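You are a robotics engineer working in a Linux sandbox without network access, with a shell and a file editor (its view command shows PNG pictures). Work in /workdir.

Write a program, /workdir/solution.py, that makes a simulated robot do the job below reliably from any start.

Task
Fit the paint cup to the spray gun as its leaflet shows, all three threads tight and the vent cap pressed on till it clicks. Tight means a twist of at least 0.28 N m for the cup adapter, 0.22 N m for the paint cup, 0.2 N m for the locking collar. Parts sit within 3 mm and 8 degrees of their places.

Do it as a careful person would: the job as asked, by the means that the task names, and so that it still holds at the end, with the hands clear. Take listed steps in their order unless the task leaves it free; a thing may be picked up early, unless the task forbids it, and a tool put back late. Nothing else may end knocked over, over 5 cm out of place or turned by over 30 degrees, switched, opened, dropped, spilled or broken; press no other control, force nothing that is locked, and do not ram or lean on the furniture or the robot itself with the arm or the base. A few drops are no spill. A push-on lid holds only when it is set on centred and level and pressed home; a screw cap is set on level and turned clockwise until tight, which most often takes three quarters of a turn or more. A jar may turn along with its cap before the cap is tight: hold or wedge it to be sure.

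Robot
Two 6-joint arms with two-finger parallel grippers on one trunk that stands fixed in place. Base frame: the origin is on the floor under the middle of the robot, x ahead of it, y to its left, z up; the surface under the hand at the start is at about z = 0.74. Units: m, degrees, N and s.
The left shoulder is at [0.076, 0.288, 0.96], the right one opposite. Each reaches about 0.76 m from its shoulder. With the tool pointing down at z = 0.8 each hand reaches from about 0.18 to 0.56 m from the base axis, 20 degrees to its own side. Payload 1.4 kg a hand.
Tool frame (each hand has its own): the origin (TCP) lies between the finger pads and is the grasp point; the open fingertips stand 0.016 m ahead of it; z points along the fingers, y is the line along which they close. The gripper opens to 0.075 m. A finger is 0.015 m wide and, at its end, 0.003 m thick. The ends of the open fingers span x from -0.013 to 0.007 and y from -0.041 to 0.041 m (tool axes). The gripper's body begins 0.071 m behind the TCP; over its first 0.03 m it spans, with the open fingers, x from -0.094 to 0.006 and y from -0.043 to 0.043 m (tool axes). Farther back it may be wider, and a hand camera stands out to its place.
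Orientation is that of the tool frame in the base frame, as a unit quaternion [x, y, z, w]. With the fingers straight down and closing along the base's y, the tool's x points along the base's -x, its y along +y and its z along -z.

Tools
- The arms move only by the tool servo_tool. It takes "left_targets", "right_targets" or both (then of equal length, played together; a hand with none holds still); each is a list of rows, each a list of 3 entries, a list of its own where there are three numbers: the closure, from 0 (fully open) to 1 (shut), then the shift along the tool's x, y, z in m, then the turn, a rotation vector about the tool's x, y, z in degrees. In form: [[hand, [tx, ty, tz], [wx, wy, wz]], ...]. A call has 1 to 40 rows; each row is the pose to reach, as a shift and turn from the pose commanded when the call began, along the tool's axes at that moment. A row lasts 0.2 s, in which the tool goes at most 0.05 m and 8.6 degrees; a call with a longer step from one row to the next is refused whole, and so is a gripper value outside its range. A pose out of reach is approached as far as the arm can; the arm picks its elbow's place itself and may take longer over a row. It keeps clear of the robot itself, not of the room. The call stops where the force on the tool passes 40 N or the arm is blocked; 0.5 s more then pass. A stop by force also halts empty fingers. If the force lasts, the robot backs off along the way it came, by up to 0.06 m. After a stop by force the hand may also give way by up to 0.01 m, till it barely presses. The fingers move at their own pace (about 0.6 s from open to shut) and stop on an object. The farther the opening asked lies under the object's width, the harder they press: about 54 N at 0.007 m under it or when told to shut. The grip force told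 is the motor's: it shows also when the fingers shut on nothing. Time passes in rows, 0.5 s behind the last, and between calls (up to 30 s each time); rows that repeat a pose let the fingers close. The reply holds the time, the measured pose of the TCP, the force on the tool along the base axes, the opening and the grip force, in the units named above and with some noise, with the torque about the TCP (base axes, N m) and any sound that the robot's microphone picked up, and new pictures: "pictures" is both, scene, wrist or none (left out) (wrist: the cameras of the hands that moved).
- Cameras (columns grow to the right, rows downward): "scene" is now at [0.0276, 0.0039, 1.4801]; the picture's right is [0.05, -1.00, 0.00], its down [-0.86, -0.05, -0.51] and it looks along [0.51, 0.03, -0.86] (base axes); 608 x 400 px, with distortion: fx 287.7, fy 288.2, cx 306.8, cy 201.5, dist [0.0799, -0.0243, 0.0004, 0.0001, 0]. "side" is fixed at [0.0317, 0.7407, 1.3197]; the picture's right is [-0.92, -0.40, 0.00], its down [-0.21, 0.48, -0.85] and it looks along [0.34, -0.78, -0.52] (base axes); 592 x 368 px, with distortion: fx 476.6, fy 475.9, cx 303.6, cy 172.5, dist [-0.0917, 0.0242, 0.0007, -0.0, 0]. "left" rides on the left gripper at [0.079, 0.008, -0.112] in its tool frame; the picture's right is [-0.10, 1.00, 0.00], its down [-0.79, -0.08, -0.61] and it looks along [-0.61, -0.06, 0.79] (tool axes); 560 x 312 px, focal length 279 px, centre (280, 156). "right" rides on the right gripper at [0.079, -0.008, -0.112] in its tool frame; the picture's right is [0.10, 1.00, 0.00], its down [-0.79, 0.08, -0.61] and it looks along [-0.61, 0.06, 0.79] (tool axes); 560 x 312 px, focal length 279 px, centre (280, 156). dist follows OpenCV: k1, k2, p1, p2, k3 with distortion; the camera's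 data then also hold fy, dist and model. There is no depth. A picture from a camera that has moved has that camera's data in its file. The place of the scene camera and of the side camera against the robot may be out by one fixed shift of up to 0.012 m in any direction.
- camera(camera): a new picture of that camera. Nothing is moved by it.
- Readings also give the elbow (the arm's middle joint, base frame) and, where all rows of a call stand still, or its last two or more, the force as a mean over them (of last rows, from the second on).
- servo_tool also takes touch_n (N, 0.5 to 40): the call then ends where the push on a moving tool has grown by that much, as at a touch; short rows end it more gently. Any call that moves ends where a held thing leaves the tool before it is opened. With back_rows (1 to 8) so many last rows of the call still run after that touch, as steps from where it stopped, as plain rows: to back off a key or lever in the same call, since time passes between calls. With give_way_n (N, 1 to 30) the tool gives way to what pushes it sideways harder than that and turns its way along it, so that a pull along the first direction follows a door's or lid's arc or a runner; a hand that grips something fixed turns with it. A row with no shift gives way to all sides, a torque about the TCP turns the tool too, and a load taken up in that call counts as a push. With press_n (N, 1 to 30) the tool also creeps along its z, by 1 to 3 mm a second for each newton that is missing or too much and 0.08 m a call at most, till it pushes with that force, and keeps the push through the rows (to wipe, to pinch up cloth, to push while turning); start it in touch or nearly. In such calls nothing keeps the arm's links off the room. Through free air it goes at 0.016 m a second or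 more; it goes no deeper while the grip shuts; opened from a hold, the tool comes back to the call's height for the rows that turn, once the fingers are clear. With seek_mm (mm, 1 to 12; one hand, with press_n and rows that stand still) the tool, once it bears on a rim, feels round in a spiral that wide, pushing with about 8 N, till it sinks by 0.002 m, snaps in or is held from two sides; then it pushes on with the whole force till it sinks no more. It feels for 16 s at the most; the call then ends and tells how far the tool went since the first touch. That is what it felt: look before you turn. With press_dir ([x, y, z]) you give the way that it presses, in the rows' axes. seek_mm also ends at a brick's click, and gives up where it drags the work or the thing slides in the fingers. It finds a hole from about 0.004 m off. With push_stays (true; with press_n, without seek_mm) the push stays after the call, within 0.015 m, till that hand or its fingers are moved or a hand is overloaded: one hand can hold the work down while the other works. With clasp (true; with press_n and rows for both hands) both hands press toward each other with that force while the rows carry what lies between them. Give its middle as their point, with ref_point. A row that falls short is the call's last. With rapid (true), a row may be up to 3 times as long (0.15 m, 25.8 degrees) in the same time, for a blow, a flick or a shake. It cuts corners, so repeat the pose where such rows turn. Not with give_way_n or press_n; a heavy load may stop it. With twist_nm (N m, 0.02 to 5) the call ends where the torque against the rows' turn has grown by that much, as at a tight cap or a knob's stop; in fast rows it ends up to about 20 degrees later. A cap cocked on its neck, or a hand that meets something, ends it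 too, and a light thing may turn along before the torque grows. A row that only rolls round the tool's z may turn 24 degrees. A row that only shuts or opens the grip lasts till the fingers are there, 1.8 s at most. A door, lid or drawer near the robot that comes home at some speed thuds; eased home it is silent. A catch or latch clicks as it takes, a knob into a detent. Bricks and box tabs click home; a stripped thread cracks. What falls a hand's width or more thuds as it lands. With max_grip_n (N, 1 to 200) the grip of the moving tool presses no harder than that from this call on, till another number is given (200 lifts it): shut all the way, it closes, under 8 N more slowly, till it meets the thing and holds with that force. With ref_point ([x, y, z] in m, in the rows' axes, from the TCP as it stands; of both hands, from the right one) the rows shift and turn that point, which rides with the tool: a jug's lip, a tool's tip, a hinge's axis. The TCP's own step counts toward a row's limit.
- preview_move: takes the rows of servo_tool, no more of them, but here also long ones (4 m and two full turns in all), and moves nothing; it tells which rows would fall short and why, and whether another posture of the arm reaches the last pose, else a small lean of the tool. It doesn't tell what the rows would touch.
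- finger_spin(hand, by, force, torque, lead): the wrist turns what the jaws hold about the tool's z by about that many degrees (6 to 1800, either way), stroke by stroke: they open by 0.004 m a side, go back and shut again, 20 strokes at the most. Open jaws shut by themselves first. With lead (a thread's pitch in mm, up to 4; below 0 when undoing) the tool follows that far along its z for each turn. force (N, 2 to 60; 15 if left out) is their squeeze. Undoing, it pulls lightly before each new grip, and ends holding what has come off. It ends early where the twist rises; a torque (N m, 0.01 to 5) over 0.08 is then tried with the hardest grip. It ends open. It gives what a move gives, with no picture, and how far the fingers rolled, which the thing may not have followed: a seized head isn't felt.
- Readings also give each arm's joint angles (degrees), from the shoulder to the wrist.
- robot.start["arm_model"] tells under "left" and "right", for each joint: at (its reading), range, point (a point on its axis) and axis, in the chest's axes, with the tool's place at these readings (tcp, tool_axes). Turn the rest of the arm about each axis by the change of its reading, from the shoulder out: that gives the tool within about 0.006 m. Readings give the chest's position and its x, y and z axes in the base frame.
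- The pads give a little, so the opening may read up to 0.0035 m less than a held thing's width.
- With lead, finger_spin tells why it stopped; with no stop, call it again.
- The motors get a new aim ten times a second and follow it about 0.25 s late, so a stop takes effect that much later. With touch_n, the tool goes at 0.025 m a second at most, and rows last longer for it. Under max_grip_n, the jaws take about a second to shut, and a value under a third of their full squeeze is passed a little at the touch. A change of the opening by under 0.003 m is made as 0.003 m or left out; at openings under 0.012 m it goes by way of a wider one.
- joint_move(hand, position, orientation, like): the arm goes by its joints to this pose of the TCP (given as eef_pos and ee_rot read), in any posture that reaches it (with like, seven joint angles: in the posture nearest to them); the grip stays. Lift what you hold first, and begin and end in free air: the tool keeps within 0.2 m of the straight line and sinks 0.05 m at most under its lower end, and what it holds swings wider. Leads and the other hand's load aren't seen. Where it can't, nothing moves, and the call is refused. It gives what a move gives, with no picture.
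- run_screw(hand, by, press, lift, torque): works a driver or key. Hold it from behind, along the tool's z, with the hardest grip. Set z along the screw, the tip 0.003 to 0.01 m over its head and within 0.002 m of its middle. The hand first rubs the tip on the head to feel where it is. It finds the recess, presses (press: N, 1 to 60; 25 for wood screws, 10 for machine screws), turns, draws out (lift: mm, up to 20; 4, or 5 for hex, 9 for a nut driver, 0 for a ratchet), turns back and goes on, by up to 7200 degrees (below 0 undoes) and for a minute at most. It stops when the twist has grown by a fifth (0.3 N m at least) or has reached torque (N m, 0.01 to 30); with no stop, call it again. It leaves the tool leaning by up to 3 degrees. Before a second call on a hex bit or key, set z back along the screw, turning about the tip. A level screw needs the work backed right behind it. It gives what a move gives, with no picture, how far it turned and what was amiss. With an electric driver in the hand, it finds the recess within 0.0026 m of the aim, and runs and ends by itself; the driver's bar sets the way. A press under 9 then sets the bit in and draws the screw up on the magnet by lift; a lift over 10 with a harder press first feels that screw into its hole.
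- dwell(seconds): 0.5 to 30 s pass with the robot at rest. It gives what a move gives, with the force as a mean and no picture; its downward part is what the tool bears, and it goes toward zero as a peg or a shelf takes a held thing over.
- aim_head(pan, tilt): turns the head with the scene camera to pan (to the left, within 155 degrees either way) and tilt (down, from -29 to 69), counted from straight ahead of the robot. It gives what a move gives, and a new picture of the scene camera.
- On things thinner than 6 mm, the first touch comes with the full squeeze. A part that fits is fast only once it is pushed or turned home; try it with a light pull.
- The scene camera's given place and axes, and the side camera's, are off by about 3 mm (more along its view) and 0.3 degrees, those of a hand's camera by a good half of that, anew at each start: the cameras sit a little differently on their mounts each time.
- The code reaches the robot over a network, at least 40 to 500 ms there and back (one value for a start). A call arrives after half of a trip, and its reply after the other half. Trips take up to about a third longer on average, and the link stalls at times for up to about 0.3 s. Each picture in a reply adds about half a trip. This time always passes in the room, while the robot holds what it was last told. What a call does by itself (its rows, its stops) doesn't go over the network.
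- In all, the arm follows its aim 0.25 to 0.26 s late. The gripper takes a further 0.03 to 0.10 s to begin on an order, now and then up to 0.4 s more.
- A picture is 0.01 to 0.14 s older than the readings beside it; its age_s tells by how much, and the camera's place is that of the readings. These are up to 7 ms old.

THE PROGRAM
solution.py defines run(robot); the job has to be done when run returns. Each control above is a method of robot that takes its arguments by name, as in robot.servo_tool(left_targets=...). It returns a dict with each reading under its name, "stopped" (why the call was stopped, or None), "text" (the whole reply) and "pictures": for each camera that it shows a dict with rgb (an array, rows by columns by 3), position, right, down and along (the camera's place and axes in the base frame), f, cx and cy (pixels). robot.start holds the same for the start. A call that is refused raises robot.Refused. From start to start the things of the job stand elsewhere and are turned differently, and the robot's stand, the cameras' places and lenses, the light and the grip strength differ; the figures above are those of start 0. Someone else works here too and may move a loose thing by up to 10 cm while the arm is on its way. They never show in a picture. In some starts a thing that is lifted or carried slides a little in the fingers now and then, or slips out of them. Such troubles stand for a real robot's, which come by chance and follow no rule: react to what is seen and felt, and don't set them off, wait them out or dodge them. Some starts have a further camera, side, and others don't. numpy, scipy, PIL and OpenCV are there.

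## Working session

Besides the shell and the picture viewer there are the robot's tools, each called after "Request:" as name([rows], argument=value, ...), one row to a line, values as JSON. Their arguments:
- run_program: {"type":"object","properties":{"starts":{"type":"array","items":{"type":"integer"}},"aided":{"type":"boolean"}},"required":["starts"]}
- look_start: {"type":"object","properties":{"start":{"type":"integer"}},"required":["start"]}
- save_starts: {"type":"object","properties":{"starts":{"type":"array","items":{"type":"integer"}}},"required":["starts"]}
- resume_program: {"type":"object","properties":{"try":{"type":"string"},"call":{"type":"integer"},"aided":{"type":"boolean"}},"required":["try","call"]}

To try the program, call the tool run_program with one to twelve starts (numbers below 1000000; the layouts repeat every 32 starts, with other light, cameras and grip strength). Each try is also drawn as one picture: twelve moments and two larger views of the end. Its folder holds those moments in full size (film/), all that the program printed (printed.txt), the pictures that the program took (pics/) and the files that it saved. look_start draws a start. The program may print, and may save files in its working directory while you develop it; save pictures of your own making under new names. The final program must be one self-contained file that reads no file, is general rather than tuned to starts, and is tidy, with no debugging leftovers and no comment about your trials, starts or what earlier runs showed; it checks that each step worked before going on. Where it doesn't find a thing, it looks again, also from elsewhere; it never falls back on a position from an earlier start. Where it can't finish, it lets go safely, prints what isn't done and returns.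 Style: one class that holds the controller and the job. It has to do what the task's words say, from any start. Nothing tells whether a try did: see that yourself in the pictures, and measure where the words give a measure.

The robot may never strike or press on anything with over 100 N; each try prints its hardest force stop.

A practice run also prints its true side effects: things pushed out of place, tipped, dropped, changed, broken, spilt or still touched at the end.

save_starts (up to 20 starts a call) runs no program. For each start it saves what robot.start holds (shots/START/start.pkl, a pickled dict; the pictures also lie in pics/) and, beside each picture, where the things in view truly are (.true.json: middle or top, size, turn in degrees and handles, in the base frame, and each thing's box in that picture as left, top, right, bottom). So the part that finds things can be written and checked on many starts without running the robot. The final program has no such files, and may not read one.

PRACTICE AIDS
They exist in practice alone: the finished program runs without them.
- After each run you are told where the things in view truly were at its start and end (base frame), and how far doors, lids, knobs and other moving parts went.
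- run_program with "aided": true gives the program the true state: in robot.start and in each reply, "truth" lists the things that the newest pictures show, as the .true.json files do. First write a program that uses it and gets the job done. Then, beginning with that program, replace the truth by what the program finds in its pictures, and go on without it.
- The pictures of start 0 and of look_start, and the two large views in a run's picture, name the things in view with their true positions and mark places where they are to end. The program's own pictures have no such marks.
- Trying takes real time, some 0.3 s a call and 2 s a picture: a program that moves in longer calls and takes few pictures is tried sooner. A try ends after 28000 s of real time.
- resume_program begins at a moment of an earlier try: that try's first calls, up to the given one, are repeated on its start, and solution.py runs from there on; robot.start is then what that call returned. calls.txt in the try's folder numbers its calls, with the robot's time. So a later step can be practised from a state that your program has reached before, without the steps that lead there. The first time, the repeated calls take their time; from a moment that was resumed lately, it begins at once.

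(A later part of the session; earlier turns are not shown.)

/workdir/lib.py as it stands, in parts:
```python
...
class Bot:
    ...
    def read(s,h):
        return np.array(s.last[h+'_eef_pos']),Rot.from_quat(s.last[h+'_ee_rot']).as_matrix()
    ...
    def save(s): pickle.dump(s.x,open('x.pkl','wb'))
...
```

Request:
run_program(starts=[600,601,602,603,604,605,606,607,608,609,610,611], aided=false)

```text
start 600: the program ran to its end; ended at 1947 s after 1078 calls; force stops 0; side effects: none; picture: runs/034_start600/film.png
truly, at the start (base frame, m): sealing ring middle [0.39, 0.286, 0.753], turned 162.0 degrees; plug filter middle [0.222, 0.116, 0.761], turned 24.0 degrees; cup liner middle [0.214, 0.24, 0.771], turned 176.0 degrees; paint strainer middle [0.212, -0.199, 0.757], turned 103.0 degrees; cup lid middle [0.389, -0.133, 0.763], turned 12.0 degrees; cup adapter middle [0.206, 0.022, 0.762], turned -69.0 degrees; paint cup middle [0.455, 0.272, 0.78], turned 116.0 degrees; locking collar middle [0.472, 0.023, 0.764], turned -86.0 degrees; vent cap middle [0.404, 0.084, 0.756], turned -37.0 degrees; spray gun middle [0.347, 0.086, 0.817], turned -90.0 degrees; gun parts board middle [0.327, 0.103, 0.791], turned -90.0 degrees; spray gun leaflet middle [0.628, 0.17, 0.873], turned -90.0 degrees
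truly, at the end (base frame, m): sealing ring middle [0.347, 0.104, 0.867], turned 134.0 degrees; plug filter middle [0.347, 0.104, 0.897], turned 99.0 degrees; cup liner middle [0.348, 0.103, 0.933], turned -134.0 degrees; paint strainer middle [0.347, 0.104, 0.955], turned -142.0 degrees; cup lid middle [0.346, 0.104, 0.972], turned 46.0 degrees; cup adapter middle [0.347, 0.104, 0.884], turned 6.0 degrees; paint cup middle [0.347, 0.104, 0.916], turned 81.0 degrees; locking collar middle [0.347, 0.104, 0.954], turned -128.0 degrees; vent cap middle [0.346, 0.104, 0.986], turned -117.0 degrees; spray gun middle [0.347, 0.086, 0.817], turned -90.0 degrees; gun parts board middle [0.327, 0.103, 0.791], turned -90.0 degrees; spray gun leaflet middle [0.628, 0.17, 0.873], turned -90.0 degrees
The sealing ring is fitted.
The cup adapter is fitted.
The plug filter is fitted.
The paint cup is fitted.
The cup liner is fitted.
The paint strainer is fitted.
The cup lid is fitted.
The locking collar is fitted.
The vent cap is fitted.

start 601: the program ran to its end; ended at 1787 s after 1183 calls; force stops 0; side effects: none; picture: runs/034_start601/film.png
truly, at the start (base frame, m): sealing ring middle [0.435, 0.04, 0.744], turned -29.0 degrees; plug filter middle [0.48, 0.077, 0.761], turned -144.0 degrees; cup liner middle [0.434, 0.323, 0.768], turned -174.0 degrees; paint strainer middle [0.573, 0.104, 0.757], turned -58.0 degrees; cup lid middle [0.514, -0.097, 0.763], turned 42.0 degrees; cup adapter middle [0.48, 0.155, 0.762], turned -167.0 degrees; paint cup middle [0.494, -0.018, 0.78], turned -178.0 degrees; locking collar middle [0.681, -0.052, 0.767], turned 178.0 degrees; vent cap middle [0.479, -0.32, 0.756], turned -50.0 degrees; spray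 gun middle [0.597, -0.014, 0.817], turned -90.0 degrees; gun parts board middle [0.577, 0.003, 0.791], turned -90.0 degrees
truly, at the end (base frame, m): sealing ring middle [0.598, 0.003, 0.867], turned 4.0 degrees; plug filter middle [0.597, 0.002, 0.897], turned -109.0 degrees; cup liner middle [0.598, 0.003, 0.933], turned -167.0 degrees; paint strainer middle [0.598, 0.004, 0.955], turned -69.0 degrees; cup lid middle [0.598, 0.003, 0.972], turned 2.0 degrees; cup adapter middle [0.597, 0.003, 0.884], turned 141.0 degrees; paint cup middle [0.597, 0.003, 0.916], turned 127.0 degrees; locking collar middle [0.597, 0.003, 0.954], turned 141.0 degrees; vent cap middle [0.598, 0.003, 0.986], turned 9.0 degrees
The sealing ring is fitted.
The cup adapter is fitted.
The plug filter is fitted.
The paint cup is fitted.
The cup liner is fitted.
The paint strainer is fitted.
The cup lid is fitted.
The locking collar is fitted.
The vent cap is fitted.

start 602: the program ran to its end; ended at 3706 s after 2052 calls; force stops 0; side effects: sg vent on the floor; picture: runs/034_start602/film.png
truly, at the start (base frame, m): sealing ring middle [0.482, 0.086, 0.753], turned -11.0 degrees; plug filter middle [0.37, 0.258, 0.761], turned 79.0 degrees; cup liner middle [0.526, 0.227, 0.767], turned 15.0 degrees; paint strainer middle [0.37, 0.171, 0.757], turned 80.0 degrees; cup lid middle [0.351, -0.191, 0.763], turned -155.0 degrees; cup adapter middle [0.442, 0.154, 0.762], turned -8.0 degrees; paint cup middle [0.283, 0.462, 0.767], turned -127.0 degrees; locking collar middle [0.256, -0.271, 0.767], turned -108.0 degrees; vent cap middle [0.209, -0.018, 0.747], turned 2.0 degrees; spray gun middle [0.397, 0.036, 0.817], turned -90.0 degrees; gun parts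 board middle [0.377, 0.053, 0.791], turned -90.0 degrees; spray gun leaflet middle [0.642, -0.067, 0.873], turned -93.0 degrees
truly, at the end (base frame, m): sealing ring middle [0.397, 0.053, 0.867], turned -124.0 degrees; plug filter middle [0.397, 0.053, 0.897], turned 3.0 degrees; cup liner middle [0.397, 0.053, 0.933], turned -27.0 degrees; paint strainer middle [0.397, 0.053, 0.955], turned 101.0 degrees; cup lid middle [0.397, 0.053, 0.972], turned -98.0 degrees; cup adapter middle [0.397, 0.054, 0.884], turned -92.0 degrees; paint cup middle [0.397, 0.054, 0.916], turned 123.0 degrees; locking collar middle [0.397, 0.054, 0.954], turned -145.0 degrees; spray gun middle [0.397, 0.036, 0.817], turned -90.0 degrees; gun parts board middle [0.377, 0.053, 0.791], turned -90.0 degrees
The sealing ring is fitted.
The cup adapter is fitted.
The plug filter is fitted.
The paint cup is fitted.
The cup liner is fitted.
Setback: the paint strainer slipped out of the fingers.
Setback: the paint strainer slipped out of the fingers.
The paint strainer is fitted.
The cup lid is fitted.
The locking collar is fitted.
Setback: the fingers missed the vent cap.
Setback: the vent cap was not found.
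Setback: the vent cap was not found.
Setback: the vent cap was not found.
Setback: the vent cap was not found.
Setback: the vent cap was not found.
Setback: the vent cap was not found.
Setback: the vent cap was not found.
Setback: the vent cap was not found.
Setback: the vent cap was not found.
Setback: the vent cap was not found.
Setback: the vent cap was not found.
Setback: the vent cap was not found.
Setback: the vent cap was not found.
Setback: the vent cap could not be fitted.
Not done: vent cap.

start 603: the program ran to its end; ended at 2286 s after 1302 calls; force stops 0; side effects: none; picture: runs/034_start603/film.png
truly, at the start (base frame, m): sealing ring middle [0.362, 0.168, 0.753], turned -127.0 degrees; plug filter middle [0.34, 0.261, 0.761], turned -6.0 degrees; cup liner middle [0.556, 0.208, 0.771], turned -80.0 degrees; paint strainer middle [0.285, -0.053, 0.754], turned -149.0 degrees; cup lid middle [0.365, 0.1, 0.763], turned -131.0 degrees; cup adapter middle [0.406, 0.384, 0.762], turned 49.0 degrees; paint cup middle [0.6, -0.003, 0.766], turned 72.0 degrees; locking collar middle [0.326, -0.246, 0.767], turned -48.0 degrees; vent cap middle [0.355, -0.127, 0.756], turned 66.0 degrees; spray gun middle [0.447, 0.086, 0.817], turned -90.0 degrees; gun parts board middle [0.427, 0.103, 0.791], turned -90.0 degrees
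truly, at the end (base frame, m): sealing ring middle [0.448, 0.104, 0.867], turned -71.0 degrees; plug filter middle [0.447, 0.103, 0.897], turned -132.0 degrees; cup liner middle [0.448, 0.104, 0.933], turned -111.0 degrees; paint strainer middle [0.448, 0.104, 0.955], turned -50.0 degrees; cup lid middle [0.448, 0.104, 0.972], turned -140.0 degrees; cup adapter middle [0.447, 0.104, 0.884], turned -50.0 degrees; paint cup middle [0.447, 0.104, 0.916], turned 110.0 degrees; locking collar middle [0.447, 0.104, 0.954], turned 39.0 degrees; vent cap middle [0.448, 0.104, 0.986], turned 38.0 degrees; spray gun middle [0.447, 0.086, 0.817], turned -90.0 degrees; gun parts board middle [0.427, 0.103, 0.791], turned -90.0 degrees
The sealing ring is fitted.
The cup adapter is fitted.
Setback: the plug filter does not slip onto its mate.
The plug filter is fitted.
The paint cup is fitted.
The cup liner is fitted.
The paint strainer is fitted.
The cup lid is fitted.
The locking collar is fitted.
The vent cap is fitted.

start 604: the program ran to its end; ended at 1808 s after 1124 calls; force stops 0; side effects: none; picture: runs/034_start604/film.png
truly, at the start (base frame, m): sealing ring middle [0.341, 0.311, 0.75], turned 169.0 degrees; plug filter middle [0.513, 0.332, 0.761], turned 28.0 degrees; cup liner middle [0.419, -0.014, 0.771], turned -91.0 degrees; paint strainer middle [0.591, -0.061, 0.757], turned 153.0 degrees; cup lid middle [0.349, -0.268, 0.763], turned -144.0 degrees; cup adapter middle [0.455, 0.317, 0.762], turned 67.0 degrees; paint cup middle [0.66, -0.154, 0.766], turned 89.0 degrees; locking collar middle [0.585, -0.308, 0.767], turned 6.0 degrees; vent cap middle [0.519, -0.223, 0.756], turned -119.0 degrees; spray gun middle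 [0.497, -0.014, 0.817], turned -90.0 degrees; gun parts board middle [0.477, 0.003, 0.791], turned -90.0 degrees
truly, at the end (base frame, m): sealing ring middle [0.498, 0.003, 0.867], turned 59.0 degrees; plug filter middle [0.497, 0.003, 0.897], turned -5.0 degrees; cup liner middle [0.497, 0.003, 0.933], turned -173.0 degrees; paint strainer middle [0.498, 0.003, 0.955], turned 123.0 degrees; cup lid middle [0.498, 0.004, 0.972], turned -145.0 degrees; cup adapter middle [0.497, 0.003, 0.884], turned 35.0 degrees; paint cup middle [0.497, 0.003, 0.916], turned 120.0 degrees; locking collar middle [0.497, 0.003, 0.954], turned 34.0 degrees; vent cap middle [0.498, 0.004, 0.986], turned -79.0 degrees; spray gun middle [0.497, -0.014, 0.817], turned -90.0 degrees; gun parts board middle [0.477, 0.003, 0.791], turned -90.0 degrees
The sealing ring is fitted.
The cup adapter is fitted.
The plug filter is fitted.
The paint cup is fitted.
The cup liner is fitted.
The paint strainer is fitted.
The cup lid is fitted.
The locking collar is fitted.
The vent cap is fitted.

start 605: the program ran to its end; ended at 1899 s after 1209 calls; force stops 0; side effects: none; picture: runs/034_start605/film.png
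truly, at the start (base frame, m): sealing ring middle [0.45, -0.149, 0.753], turned 51.0 degrees; plug filter middle [0.366, 0.082, 0.761], turned 113.0 degrees; cup liner middle [0.384, -0.01, 0.771], turned 35.0 degrees; paint strainer middle [0.407, -0.21, 0.757], turned -23.0 degrees; cup lid middle [0.593, -0.028, 0.763], turned -21.0 degrees; cup adapter middle [0.356, 0.153, 0.762], turned 66.0 degrees; paint cup middle [0.672, 0.287, 0.766], turned 95.0 degrees; locking collar middle [0.476, -0.331, 0.767], turned -166.0 degrees; vent cap middle [0.551, -0.344, 0.756], turned -113.0 degrees; spray gun middle [0.497, -0.014, 0.817], turned -90.0 degrees; gun parts board middle [0.477, 0.003, 0.791], turned -90.0 degrees
truly, at the end (base frame, m): sealing ring middle [0.497, 0.003, 0.867], turned -13.0 degrees; plug filter middle [0.498, 0.003, 0.897], turned 54.0 degrees; cup liner middle [0.497, 0.003, 0.933], turned 33.0 degrees; paint strainer middle [0.498, 0.004, 0.955], turned -24.0 degrees; cup lid middle [0.498, 0.004, 0.972], turned -61.0 degrees; cup adapter middle [0.497, 0.004, 0.884], turned -26.0 degrees; paint cup middle [0.497, 0.004, 0.916], turned -167.0 degrees; locking collar middle [0.497, 0.004, 0.954], turned -127.0 degrees; vent cap middle [0.498, 0.004, 0.986], turned -67.0 degrees; spray gun middle [0.497, -0.014, 0.817], turned -90.0 degrees; gun parts board middle [0.477, 0.003, 0.791], turned -90.0 degrees
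The sealing ring is fitted.
The cup adapter is fitted.
The plug filter is fitted.
Setback: the paint cup slipped out of the fingers.
The paint cup is fitted.
The cup liner is fitted.
The paint strainer is fitted.
The cup lid is fitted.
The locking collar is fitted.
The vent cap is fitted.

start 606: the program ran to its end; ended at 1645 s after 1033 calls; force stops 0; side effects: none; picture: runs/034_start606/film.png
truly, at the start (base frame, m): sealing ring middle [0.274, 0.231, 0.753], turned -34.0 degrees; plug filter middle [0.52, 0.362, 0.752], turned 78.0 degrees; cup liner middle [0.28, 0.433, 0.771], turned 117.0 degrees; paint strainer middle [0.52, -0.193, 0.754], turned -43.0 degrees; cup lid middle [0.263, -0.121, 0.763], turned 112.0 degrees; cup adapter middle [0.36, 0.412, 0.762], turned 142.0 degrees; paint cup middle [0.486, 0.231, 0.78], turned 106.0 degrees; locking collar middle [0.492, -0.055, 0.767], turned -38.0 degrees; vent cap middle [0.456, -0.131, 0.756], turned -156.0 degrees; spray gun middle [0.397, 0.086, 0.817], turned -90.0 degrees; gun parts board middle [0.377, 0.103, 0.791], turned -90.0 degrees
truly, at the end (base frame, m): sealing ring middle [0.397, 0.104, 0.867], turned -127.0 degrees; plug filter middle [0.398, 0.104, 0.897], turned 63.0 degrees; cup liner middle [0.398, 0.103, 0.933], turned 140.0 degrees; paint strainer middle [0.398, 0.104, 0.955], turned -2.0 degrees; cup lid middle [0.398, 0.104, 0.972], turned 142.0 degrees; cup adapter middle [0.397, 0.104, 0.884], turned 73.0 degrees; paint cup middle [0.397, 0.104, 0.916], turned 93.0 degrees; locking collar middle [0.397, 0.104, 0.954], turned -67.0 degrees; vent cap middle [0.398, 0.104, 0.986], turned -95.0 degrees; spray gun middle [0.397,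 0.086, 0.817], turned -90.0 degrees; gun parts board middle [0.377, 0.103, 0.791], turned -90.0 degrees
The sealing ring is fitted.
The cup adapter is fitted.
The plug filter is fitted.
The paint cup is fitted.
The cup liner is fitted.
The paint strainer is fitted.
The cup lid is fitted.
The locking collar is fitted.
The vent cap is fitted.

start 607: the program ran to its end; ended at 1930 s after 934 calls; force stops 0; side effects: none; picture: runs/034_start607/film.png
truly, at the start (base frame, m): sealing ring middle [0.404, -0.059, 0.753], turned 110.0 degrees; plug filter middle [0.27, 0.397, 0.761], turned -17.0 degrees; cup liner middle [0.422, 0.23, 0.771], turned 73.0 degrees; paint strainer middle [0.278, -0.024, 0.757], turned -7.0 degrees; cup lid middle [0.342, -0.264, 0.763], turned -147.0 degrees; cup adapter middle [0.355, -0.067, 0.762], turned -101.0 degrees; paint cup middle [0.489, 0.076, 0.78], turned 131.0 degrees; locking collar middle [0.284, 0.145, 0.767], turned -8.0 degrees; vent cap middle [0.478, -0.022, 0.756], turned 162.0 degrees; spray gun middle [0.397, 0.036, 0.817], turned -90.0 degrees; gun parts board middle [0.377, 0.053, 0.791], turned -90.0 degrees; spray gun leaflet middle [0.65, 0.07, 0.873], turned -93.0 degrees
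truly, at the end (base frame, m): plug filter middle [0.397, 0.054, 0.897], turned -74.0 degrees; cup liner middle [0.397, 0.054, 0.933], turned 62.0 degrees; paint strainer middle [0.398, 0.054, 0.955], turned 23.0 degrees; cup lid middle [0.398, 0.054, 0.972], turned -159.0 degrees; cup adapter middle [0.397, 0.054, 0.884], turned -112.0 degrees; paint cup middle [0.397, 0.054, 0.916], turned 104.0 degrees; locking collar middle [0.397, 0.054, 0.954], turned 70.0 degrees; vent cap middle [0.398, 0.054, 0.986], turned 101.0 degrees; spray gun middle [0.397, 0.036, 0.817], turned -90.0 degrees; gun parts board middle [0.377, 0.053, 0.791], turned -90.0 degrees
The sealing ring is fitted.
The cup adapter is fitted.
The plug filter is fitted.
The paint cup is fitted.
The cup liner is fitted.
The paint strainer is fitted.
The cup lid is fitted.
The locking collar is fitted.
The vent cap is fitted.

start 608: the program ran to its end; ended at 1768 s after 1031 calls; force stops 0; side effects: none; picture: runs/034_start608/film.png
truly, at the start (base frame, m): sealing ring middle [0.29, 0.251, 0.749], turned 40.0 degrees; plug filter middle [0.33, 0.12, 0.761], turned -85.0 degrees; cup liner middle [0.452, 0.273, 0.771], turned -126.0 degrees; paint strainer middle [0.389, -0.105, 0.757], turned -171.0 degrees; cup lid middle [0.539, -0.361, 0.763], turned 162.0 degrees; cup adapter middle [0.538, 0.262, 0.762], turned 148.0 degrees; paint cup middle [0.542, 0.11, 0.78], turned 45.0 degrees; locking collar middle [0.377, -0.265, 0.767], turned 24.0 degrees; vent cap middle [0.568, -0.122, 0.751], turned -69.0 degrees; spray gun middle [0.447, -0.064, 0.817], turned -90.0 degrees; gun parts board middle [0.427, -0.047, 0.791], turned -90.0 degrees; spray gun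 leaflet middle [0.698, -0.136, 0.873], turned -88.0 degrees
truly, at the end (base frame, m): sealing ring middle [0.447, -0.047, 0.867], turned -69.0 degrees; plug filter middle [0.447, -0.047, 0.897], turned -37.0 degrees; cup liner middle [0.448, -0.047, 0.933], turned -130.0 degrees; paint strainer middle [0.447, -0.047, 0.955], turned 111.0 degrees; cup lid middle [0.448, -0.046, 0.972], turned -86.0 degrees; cup adapter middle [0.447, -0.047, 0.884], turned 66.0 degrees; paint cup middle [0.447, -0.047, 0.916], turned 5.0 degrees; locking collar middle [0.447, -0.047, 0.954], turned 57.0 degrees; vent cap middle [0.448, -0.046, 0.986], turned -41.0 degrees; spray gun middle [0.447, -0.064, 0.817], turned -90.0 degrees; gun parts board middle [0.427, -0.047, 0.791], turned -90.0 degrees
The sealing ring is fitted.
The cup adapter is fitted.
The plug filter is fitted.
The paint cup is fitted.
The cup liner is fitted.
The paint strainer is fitted.
The cup lid is fitted.
The locking collar is fitted.
The vent cap is fitted.

start 609: the program ran to its end; ended at 2043 s after 1021 calls; force stops 0; side effects: none; picture: runs/034_start609/film.png
truly, at the start (base frame, m): sealing ring middle [0.263, 0.432, 0.753], turned 138.0 degrees; plug filter middle [0.359, 0.331, 0.761], turned 92.0 degrees; cup liner middle [0.263, 0.188, 0.771], turned -17.0 degrees; paint strainer middle [0.199, 0.045, 0.757], turned -104.0 degrees; cup lid middle [0.456, -0.005, 0.763], turned -117.0 degrees; cup adapter middle [0.452, 0.252, 0.762], turned -100.0 degrees; paint cup middle [0.42, 0.095, 0.78], turned 102.0 degrees; locking collar middle [0.224, -0.17, 0.767], turned 104.0 degrees; vent cap middle [0.225, -0.101, 0.756], turned 51.0 degrees; spray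 gun middle [0.347, 0.086, 0.817], turned -90.0 degrees; gun parts board middle [0.327, 0.103, 0.791], turned -90.0 degrees; spray gun leaflet middle [0.616, 0.115, 0.873], turned -92.0 degrees
truly, at the end (base frame, m): sealing ring middle [0.347, 0.103, 0.867], turned 159.0 degrees; plug filter middle [0.347, 0.103, 0.897], turned 41.0 degrees; cup liner middle [0.347, 0.104, 0.933], turned 61.0 degrees; paint strainer middle [0.347, 0.104, 0.955], turned -64.0 degrees; cup lid middle [0.348, 0.104, 0.972], turned -58.0 degrees; cup adapter middle [0.347, 0.104, 0.884], turned 135.0 degrees; paint cup middle [0.347, 0.104, 0.916], turned 36.0 degrees; locking collar middle [0.347, 0.104, 0.954], turned -145.0 degrees; vent cap middle [0.348, 0.104, 0.986], turned 162.0 degrees; spray gun middle [0.347, 0.086, 0.817], turned -90.0 degrees; gun parts board middle [0.327, 0.103, 0.791], turned -90.0 degrees; spray gun leaflet middle [0.616, 0.115, 0.873], turned -92.0 degrees
The sealing ring is fitted.
The cup adapter is fitted.
The plug filter is fitted.
The paint cup is fitted.
The cup liner is fitted.
The paint strainer is fitted.
The cup lid is fitted.
The locking collar is fitted.
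The vent cap is fitted.

start 610: the program ran to its end; ended at 1771 s after 1112 calls; force stops 0; side effects: none; picture: runs/034_start610/film.png
truly, at the start (base frame, m): sealing ring middle [0.357, 0.273, 0.753], turned 18.0 degrees; plug filter middle [0.499, 0.339, 0.761], turned 82.0 degrees; cup liner middle [0.594, 0.331, 0.771], turned 71.0 degrees; paint strainer middle [0.473, -0.201, 0.757], turned 81.0 degrees; cup lid middle [0.386, -0.224, 0.763], turned 142.0 degrees; cup adapter middle [0.368, 0.223, 0.762], turned 124.0 degrees; paint cup middle [0.638, -0.116, 0.766], turned 68.0 degrees; locking collar middle [0.387, 0.072, 0.767], turned 169.0 degrees; vent cap middle [0.476, -0.278, 0.756], turned 17.0 degrees; gun parts board middle [0.477, 0.053, 0.791], turned -90.0 degrees; spray gun middle [0.497, 0.036, 0.817], turned -90.0 degrees; spray gun leaflet middle [0.759, 0.16, 0.873], turned -90.0 degrees
truly, at the end (base frame, m): sealing ring middle [0.498, 0.053, 0.867], turned -93.0 degrees; plug filter middle [0.497, 0.053, 0.897], turned 60.0 degrees; cup liner middle [0.497, 0.054, 0.933], turned 55.0 degrees; paint strainer middle [0.497, 0.054, 0.955], turned 132.0 degrees; cup lid middle [0.498, 0.054, 0.972], turned -169.0 degrees; cup adapter middle [0.497, 0.054, 0.884], turned 77.0 degrees; paint cup middle [0.497, 0.054, 0.916], turned 178.0 degrees; locking collar middle [0.497, 0.054, 0.954], turned 111.0 degrees; vent cap middle [0.498, 0.054, 0.986], turned 38.0 degrees; spray gun middle [0.497, 0.036, 0.817], turned -90.0 degrees; gun parts board middle [0.477, 0.053, 0.791], turned -90.0 degrees
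The sealing ring is fitted.
The cup adapter is fitted.
The plug filter is fitted.
The paint cup is fitted.
The cup liner is fitted.
The paint strainer is fitted.
The cup lid is fitted.
The locking collar is fitted.
The vent cap is fitted.

start 611: the program ran to its end; ended at 1944 s after 1072 calls; force stops 0; side effects: none; picture: runs/034_start611/film.png
truly, at the start (base frame, m): sealing ring middle [0.239, 0.325, 0.749], turned 122.0 degrees; plug filter middle [0.426, 0.158, 0.761], turned -108.0 degrees; cup liner middle [0.233, 0.004, 0.768], turned -36.0 degrees; paint strainer middle [0.255, 0.154, 0.757], turned -26.0 degrees; cup lid middle [0.287, -0.133, 0.763], turned -23.0 degrees; cup adapter middle [0.495, 0.083, 0.762], turned 120.0 degrees; paint cup middle [0.396, 0.308, 0.78], turned -81.0 degrees; locking collar middle [0.503, -0.041, 0.767], turned -77.0 degrees; vent cap middle [0.378, -0.266, 0.756], turned -34.0 degrees; spray gun middle [0.397, -0.014, 0.817], turned -90.0 degrees; gun parts board middle [0.377, 0.003, 0.791], turned -90.0 degrees
truly, at the end (base frame, m): sealing ring middle [0.397, 0.003, 0.867], turned -165.0 degrees; plug filter middle [0.398, 0.003, 0.897], turned -96.0 degrees; cup liner middle [0.398, 0.004, 0.933], turned -15.0 degrees; paint strainer middle [0.397, 0.004, 0.955], turned 10.0 degrees; cup lid middle [0.397, 0.004, 0.972], turned -97.0 degrees; cup adapter middle [0.397, 0.004, 0.884], turned -78.0 degrees; paint cup middle [0.397, 0.004, 0.916], turned -137.0 degrees; locking collar middle [0.397, 0.004, 0.954], turned -147.0 degrees; vent cap middle [0.397, 0.004, 0.986], turned -71.0 degrees; spray gun middle [0.397, -0.014, 0.817], turned -90.0 degrees; gun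 parts board middle [0.377, 0.003, 0.791], turned -90.0 degrees
The sealing ring is fitted.
The cup adapter is fitted.
The plug filter is fitted.
The paint cup is fitted.
The cup liner is fitted.
The paint strainer is fitted.
The cup lid is fitted.
The locking collar is fitted.
The vent cap is fitted.
```

```bash
cd /workdir
ls runs/034_start602 runs/034_start602/film; ls runs/034_start602/pics | grep png | wc -l; ls runs/034_start602/pics | grep png | sed -n '150,230p' | tr '\n' ' '; sed -n 1,5p runs/034_start602/calls.txt | cut -c1-200
```

```text
runs/034_start602:
calls.txt
film
film.png
pics
printed.txt
solution.py

runs/034_start602/film:
00_0s.png
01_49s.png
02_194s.png
03_302s.png
04_589s.png
05_910s.png
06_1245s.png
07_1570s.png
08_2194s.png
09_2703s.png
10_3499s.png
11_3706s.png
493
1394_right.png 1397_right.png 1400_right.png 1403_right.png 1406_right.png 140_left.png 1412_left.png 1415_left.png 1418_left.png 1421_left.png 1424_left.png 1427_left.png 1432_right.png 1435_right.png 1439_right.png 1442_right.png 1448_left.png 144_left.png 1451_left.png 1454_left.png 1457_left.png 1460_left.png 1463_left.png 1466_left.png 1469_left.png 1474_right.png 1477_right.png 1480_right.png 1483_right.png 1486_right.png 148_left.png 1490_right.png 1493_right.png 1496_right.png 1502_left.png 1505_left.png 1508_left.png 1511_left.png 1515_left.png 1518_left.png 1523_right.png 1526_right.png 1529_right.png 1532_right.png 1537_left.png 1540_left.png 1543_left.png 1546_left.png 1549_left.png 1552_left.png 1555_left.png 1558_left.png 1563_right.png 1566_right.png 1569_right.png 156_left.png 1572_right.png 1575_right.png 1579_right.png 1582_right.png 1585_right.png 1592_left.png 1595_left.png 1598_left.png 1601_left.png 1604_left.png 1607_left.png 160_left.png 1613_right.png 1616_right.png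 1620_right.png 1623_right.png 1628_left.png 1631_left.png 1634_left.png 1637_left.png 1640_left.png 1643_left.png 1646_left.png 1649_left.png 164_right.png 1 0.1 s preview_move
2 2.6 s servo_tool
3 2.7 s preview_move
4 5.5 s servo_tool
5 5.6 s preview_move
```

View /workdir/runs/034_start602/film.png

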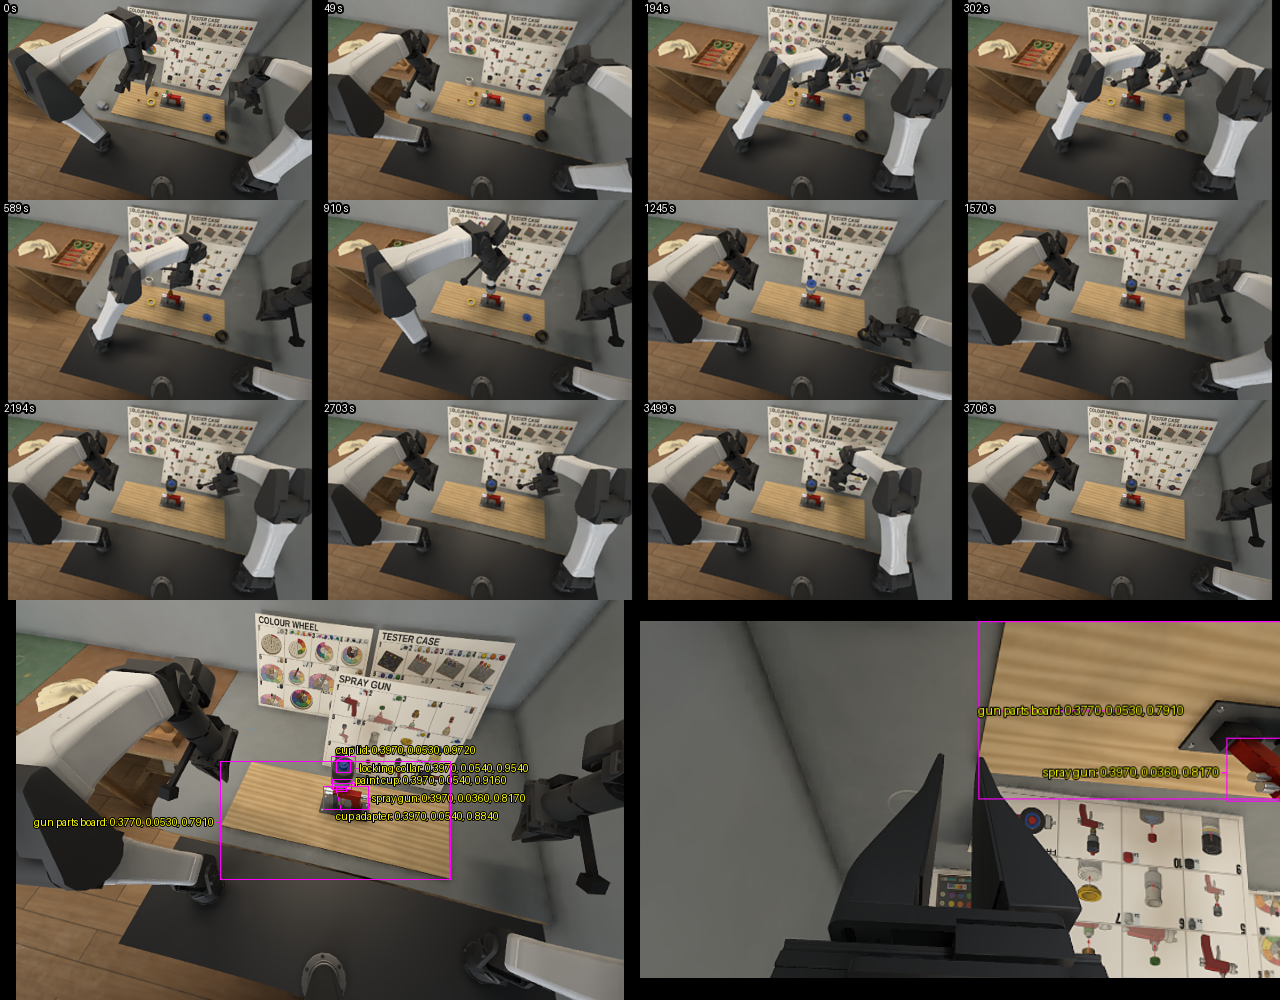

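```bash
cd /workdir && awk '$2>1380 && $2<1600' runs/034_start602/calls.txt | grep -v preview | awk '{printf "%s:%s ", $1,$2}'; echo; python - <<'EOF'
import glob,os,re,numpy as np,cv2
from PIL import Image
T={int(l.split()[0]):float(l.split()[1]) for l in open('runs/034_start602/calls.txt')}
fs=sorted(glob.glob('runs/034_start602/pics/*.png'),key=lambda f:int(os.path.basename(f).split('_')[0]))
fs=[f for f in fs if 1400<T.get(int(os.path.basename(f).split('_')[0]),0)<1570]
print([os.path.basename(f) for f in fs])
ims=[]
for f in fs[:16]:
    im=np.array(Image.open(f).convert('RGB'))[::-1,::-1].copy(); n=int(os.path.basename(f).split('_')[0]); im=cv2.resize(im,(448,250))
    cv2.putText(im,f'{os.path.basename(f)} {T[n]:.0f}',(3,14),0,0.5,(255,255,0)); ims.append(im)
while len(ims)%4: ims.append(ims[0]*0)
Image.fromarray(np.vstack([np.hstack(ims[i:i+4]) for i in range(0,len(ims),4)])).save('tmp/m.png')
EOF
```

```text
825:1380.5 826:1385.0 827:1385.9 828:1386.9 829:1390.0 830:1391.0 831:1392.2 832:1393.0 833:1393.9 834:1394.7 835:1395.7 836:1396.6 837:1397.7 838:1398.4 839:1399.5 840:1400.2 841:1401.3 842:1402.4 843:1403.4 844:1404.2 845:1405.2 846:1406.3 847:1407.4 848:1408.3 849:1409.3 850:1410.4 851:1411.4 852:1412.4 853:1413.4 854:1414.5 855:1415.6 856:1416.3 857:1417.4 858:1418.5 859:1419.5 860:1420.3 861:1421.4 862:1422.4 863:1423.5 864:1424.2 865:1425.2 866:1426.4 868:1429.2 869:1430.0 871:1434.0 872:1434.8 874:1439.0 876:1442.5 877:1443.2 879:1446.0 880:1446.8 882:1479.8 883:1480.6 884:1481.9 885:1482.9 886:1484.0 887:1486.4 888:1487.5 889:1488.7 891:1492.2 892:1492.9 894:1496.1 895:1496.8 897:1501.4 898:1502.2 900:1504.9 901:1505.7 903:1508.0 904:1508.8 906:1515.6 908:1517.9 909:1518.7 911:1521.4 912:1522.2 914:1524.9 915:1525.6 917:1528.6 918:1529.3 920:1531.9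 922:1535.2 923:1536.0 925:1538.7 926:1539.5 928:1542.6 929:1545.2 930:1545.9 932:1548.5 933:1549.2 935:1572.3 936:1574.8 938:1577.3 939:1578.1 941:1581.8 942:1582.6 944:1585.5 945:1586.3 947:1590.4 948:1591.2 950:1594.1 951:1594.9 953:1598.6 954:1599.4 
['847_left.png', '851_left.png', '854_left.png', '925_left.png', '928_left.png', '933_right.png']
```

View /workdir/tmp/m.png

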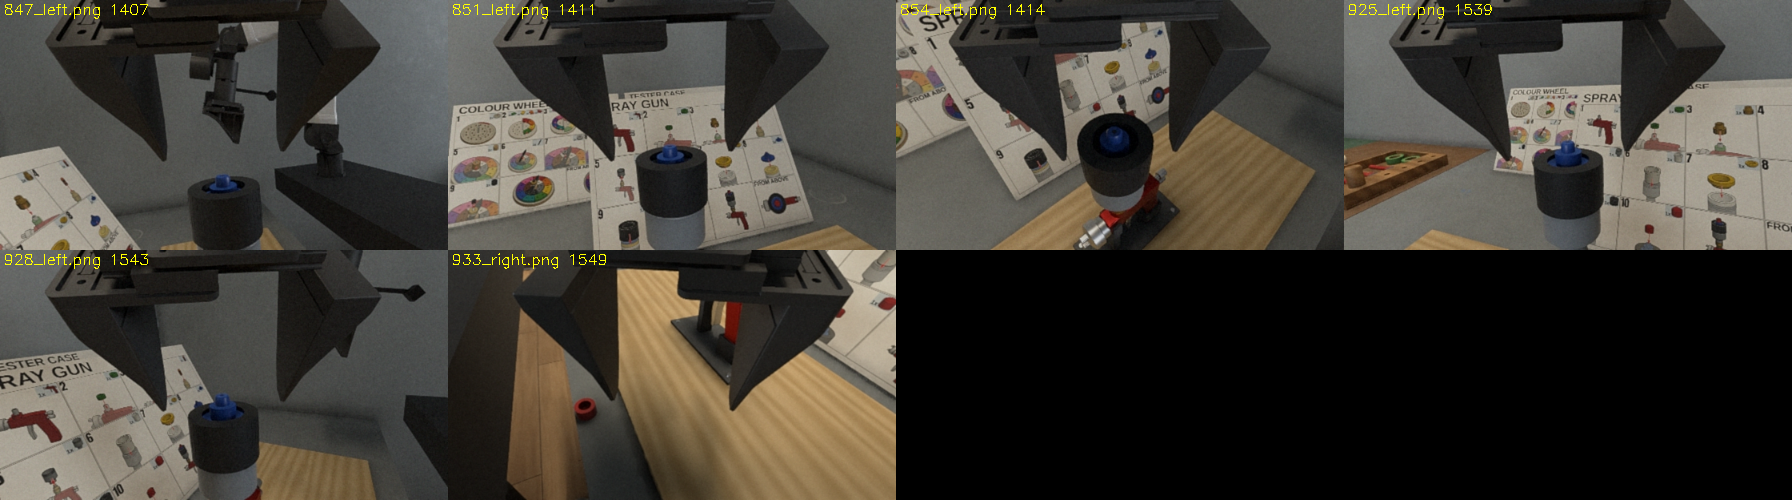

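```bash
cd /workdir && python - <<'EOF'
import glob,os,re,numpy as np,cv2,json
from PIL import Image
num=lambda f:int(os.path.basename(f).split('_')[0])
fs=sorted(glob.glob('runs/034_start602/pics/*.png'),key=num)
fs=[f for f in fs if 930<num(f)<975]
ims=[]
for f in fs[:9]:
    im=np.array(Image.open(f).convert('RGB'))[::-1,::-1].copy(); im=(255*(im/255.)**0.75).astype(np.uint8)
    cv2.putText(im,f'{os.path.basename(f)}',(3,14),0,0.5,(255,255,0)); ims.append(im); print(f,open(f[:-3]+'json').read()[:400].replace('\n',''))
while len(ims)%3: ims.append(ims[0]*0)
Image.fromarray(np.vstack([np.hstack(ims[i:i+3]) for i in range(0,len(ims),3)])).save('tmp/m.png')
EOF
sed -n 876,905p runs/034_start602/calls.txt | tr '\n' ';'
```

```text
runs/034_start602/pics/933_right.png {"position": [0.2202, -0.1849, 0.9277], "right": [-0.9057, 0.4236, -0.0125], "down": [0.2691, 0.5977, 0.7552], "along": [0.3274, 0.6807, -0.6554], "f": 279.4, "cx": 280.0, "cy": 156.0, "age_s": 0.031}
runs/034_start602/pics/936_right.png {"position": [0.1363, -0.0513, 0.9752], "right": [-0.2995, 0.9538, 0.0224], "down": [0.755, 0.2226, 0.6167], "along": [0.5832, 0.2016, -0.7869], "f": 279.4, "cx": 280.0, "cy": 156.0, "age_s": 0.034}
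runs/034_start602/pics/940_right.png {"position": [0.1989, -0.0273, 0.9329], "right": [0.5742, 0.8131, 0.0962], "down": [0.8043, -0.5821, 0.1196], "along": [0.1532, 0.0088, -0.9881], "f": 279.4, "cx": 280.0, "cy": 156.0, "age_s": 0.02}
runs/034_start602/pics/949_right.png {"position": [0.1505, 0.1149, 0.9336], "right": [0.5095, 0.8604, 0.0059], "down": [0.5873, -0.3527, 0.7285], "along": [0.6289, -0.3677, -0.6851], "f": 279.4, "cx": 280.0, "cy": 156.0, "age_s": 0.04}
runs/034_start602/pics/952_right.png {"position": [0.1425, -0.0583, 0.9716], "right": [-0.4882, 0.8727, 0.0085], "down": [0.6899, 0.3799, 0.6162], "along": [0.5345, 0.3066, -0.7875], "f": 279.4, "cx": 280.0, "cy": 156.0, "age_s": 0.045}
runs/034_start602/pics/955_right.png {"position": [0.1469, -0.1962, 0.969], "right": [-0.6568, 0.754, -0.0045], "down": [0.503, 0.4427, 0.7423], "along": [0.5617, 0.4853, -0.6701], "f": 279.4, "cx": 280.0, "cy": 156.0, "age_s": 0.023}
runs/034_start602/pics/958_right.png {"position": [0.1208, -0.0113, 1.0228], "right": [0.1168, 0.9929, 0.0193], "down": [0.7833, -0.104, 0.6129], "along": [0.6107, -0.0564, -0.7899], "f": 279.4, "cx": 280.0, "cy": 156.0, "age_s": 0.049}
runs/034_start602/pics/961_right.png {"position": [0.1376, 0.14, 0.9744], "right": [0.5081, 0.8613, 0.0021], "down": [0.5881, -0.3488, 0.7297], "along": [0.6292, -0.3695, -0.6838], "f": 279.4, "cx": 280.0, "cy": 156.0, "age_s": 0.03}
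runs/034_start602/pics/966_left.png {"position": [0.117, 0.4021, 1.0104], "right": [0.3236, 0.9444, 0.0581], "down": [0.6019, -0.2528, 0.7575], "along": [0.73, -0.2102, -0.6502], "f": 279.4, "cx": 280.0, "cy": 156.0, "age_s": 0.023}
876 1442.5 s servo_tool;877 1443.2 s servo_tool;878 1443.4 s preview_move;879 1446.0 s servo_tool;880 1446.8 s servo_tool;881 1476.9 s preview_move;882 1479.8 s servo_tool;883 1480.6 s servo_tool;884 1481.9 s servo_tool;885 1482.9 s servo_tool;886 1484.0 s servo_tool;887 1486.4 s servo_tool;888 1487.5 s servo_tool;889 1488.7 s servo_tool;890 1489.2 s preview_move;891 1492.2 s servo_tool;892 1492.9 s servo_tool;893 1493.1 s preview_move;894 1496.1 s servo_tool;895 1496.8 s servo_tool;896 1499.0 s preview_move;897 1501.4 s servo_tool;898 1502.2 s servo_tool;899 1502.3 s preview_move;900 1504.9 s servo_tool;901 1505.7 s servo_tool;902 1505.8 s preview_move;903 1508.0 s servo_tool;904 1508.8 s servo_tool;905 1511.2 s preview_move;
```

View /workdir/tmp/m.png

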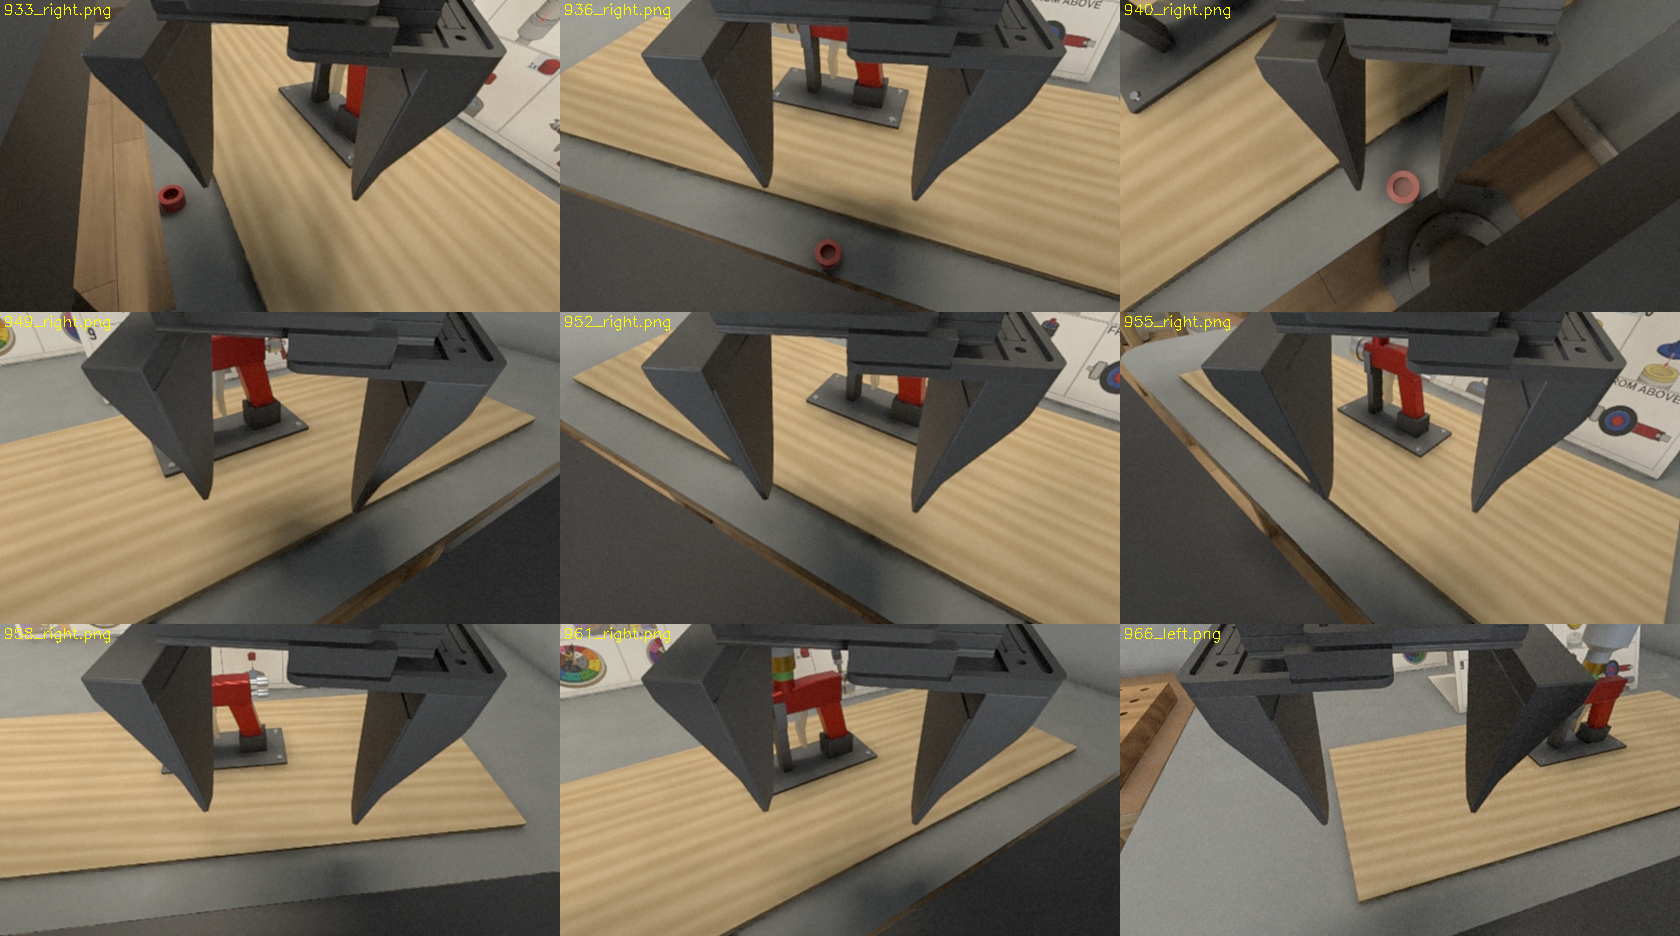

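```bash
cd /workdir && cat > solution.py <<'EOF'
import numpy as np
def run(robot):
    def tell(r):
        print([l for l in r['text'].split('\n') if l.strip() and not l.startswith(('left_','chest','head'))])
        print([(t['centre'],t.get('tilt')) for t in r.get('truth',[]) if t['name']=='vent cap'])
    tell(robot.start)
    w=robot.start['right_grip_width']; c=1-w/0.075
    tell(robot.servo_tool(right_targets=[[c,[0,0,0],[0,0,0]]],pictures='both'))
    for width in (0.030,0.024,0.019,0.0):
        tell(robot.servo_tool(right_targets=[[1-width/0.075,[0,0,0],[0,0,0]]],pictures='wrist',max_grip_n=25))
EOF
```

```text
(no output)
```

Request:
resume_program(try="034_start602", call=886, aided=true)

```text
start 602: the program ran to its end; ended at 1489 s after 5 calls; force stops 0; side effects: none; picture: runs/035_start602/film.png
truly, at the start (base frame, m): sealing ring middle [0.482, 0.086, 0.753], turned -11.0 degrees; plug filter middle [0.37, 0.258, 0.761], turned 79.0 degrees; cup liner middle [0.526, 0.227, 0.767], turned 15.0 degrees; paint strainer middle [0.37, 0.171, 0.757], turned 80.0 degrees; cup lid middle [0.351, -0.191, 0.763], turned -155.0 degrees; cup adapter middle [0.442, 0.154, 0.762], turned -8.0 degrees; paint cup middle [0.283, 0.462, 0.767], turned -127.0 degrees; locking collar middle [0.256, -0.271, 0.767], turned -108.0 degrees; vent cap middle [0.209, -0.018, 0.747], turned 2.0 degrees; spray gun middle [0.397, 0.036, 0.817], turned -90.0 degrees; gun parts board middle [0.377, 0.053, 0.791], turned -90.0 degrees; spray gun leaflet middle [0.642, -0.067, 0.873], turned -93.0 degrees
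truly, at the end (base frame, m): sealing ring middle [0.397, 0.053, 0.867], turned -124.0 degrees; plug filter middle [0.397, 0.053, 0.897], turned 3.0 degrees; cup liner middle [0.397, 0.053, 0.933], turned -27.0 degrees; paint strainer middle [0.397, 0.053, 0.955], turned 101.0 degrees; cup lid middle [0.397, 0.053, 0.972], turned -98.0 degrees; cup adapter middle [0.397, 0.054, 0.884], turned -92.0 degrees; paint cup middle [0.397, 0.054, 0.916], turned 123.0 degrees; locking collar middle [0.397, 0.054, 0.954], turned -145.0 degrees; vent cap middle [0.2, -0.012, 0.747], turned 4.0 degrees; gun parts board middle [0.377, 0.053, 0.791], turned -90.0 degrees; spray gun middle [0.397, 0.036, 0.817], turned -90.0 degrees; spray gun leaflet middle [0.642, -0.067, 0.873], turned -93.0 degrees
ow a turn about the tool's z of: [40.0, -160.0]"]
[([0.209, -0.018, 0.747], 180)]
['clock: 1484.8', 'right_eef_pos: [0.2133, -0.0203, 0.7738]', 'right_ee_rot: [0.329, 0.904, 0.11, -0.251]', 'right_ft_force: [-0.1, -0.8, -0.1]', 'right_mean force: [-0.07, -0.01, 0.45]', 'right_torque: [-0.02, 0.0, -0.01]', 'right_grip_width: 0.04', 'right_finger_force: 0.1', 'right_joint angles: [38.5, 36.3, 0.0, 122.6, 25.9, 58.4, 77.1]', 'right_elbow: [0.198, -0.1899, 1.173]', "right joints allow a turn about the tool's z of: [40.0, -160.0]"]
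[([0.209, -0.018, 0.747], 180)]
['clock: 1485.8', 'right_eef_pos: [0.2133, -0.0203, 0.7738]', 'right_ee_rot: [0.328, 0.904, 0.109, -0.252]', 'right_ft_force: [0.3, 0.5, 0.2]', 'right_mean force: [0.1, 0.13, -0.42]', 'right_torque: [-0.03, -0.02, 0.01]', 'right_grip_width: 0.032', 'right_finger_force: 0.0', 'right_joint angles: [38.5, 36.4, 0.0, 122.5, 26.1, 58.4, 77.0]', 'right_elbow: [0.198, -0.1899, 1.173]', "right joints allow a turn about the tool's z of: [40.0, -160.0]"]
[([0.209, -0.018, 0.747], 180)]
['clock: 1486.6', 'right_eef_pos: [0.2114, -0.0214, 0.7731]', 'right_ee_rot: [0.33, 0.903, 0.107, -0.254]', 'right_ft_force: [-0.3, -0.3, -0.3]', 'right_mean force: [0.33, 0.47, -0.46]', 'right_torque: [-0.01, 0.01, -0.03]', 'right_grip_width: 0.025', 'right_finger_force: 0.1', 'right_joint angles: [38.5, 36.4, 0.0, 122.9, 26.1, 58.4, 77.1]', 'right_elbow: [0.1981, -0.1899, 1.1718]', "right joints allow a turn about the tool's z of: [40.0, -160.0]"]
[([0.209, -0.018, 0.747], 180)]
['clock: 1487.6', 'right_eef_pos: [0.2134, -0.0202, 0.7742]', 'right_ee_rot: [0.329, 0.903, 0.109, -0.253]', 'right_ft_force: [-0.1, -0.7, 0.5]', 'right_mean force: [-0.55, -0.27, 0.07]', 'right_torque: [-0.02, 0.01, -0.01]', 'right_grip_width: 0.0192', 'right_finger_force: 0.1', 'right_joint angles: [38.5, 36.4, 0.0, 122.4, 26.3, 58.4, 77.1]', 'right_elbow: [0.1981, -0.1899, 1.1718]', "right joints allow a turn about the tool's z of: [40.0, -170.0]"]
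[([0.209, -0.018, 0.747], 180)]
['clock: 1489.0', 'right_eef_pos: [0.2122, -0.0204, 0.7736]', 'right_ee_rot: [0.33, 0.903, 0.108, -0.254]', 'right_ft_force: [-0.8, -0.6, 0.0]', 'right_mean force: [0.08, -0.01, 0.25]', 'right_torque: [0.01, 0.01, -0.04]', 'right_grip_width: 0.0', 'right_finger_force: 6.5', 'right_joint angles: [38.5, 36.4, 0.0, 122.7, 26.1, 58.3, 77.2]', 'right_elbow: [0.1981, -0.1899, 1.1718]', "right joints allow a turn about the tool's z of: [40.0, -180.0]"]
[([0.2, -0.012, 0.747], 180)]
```

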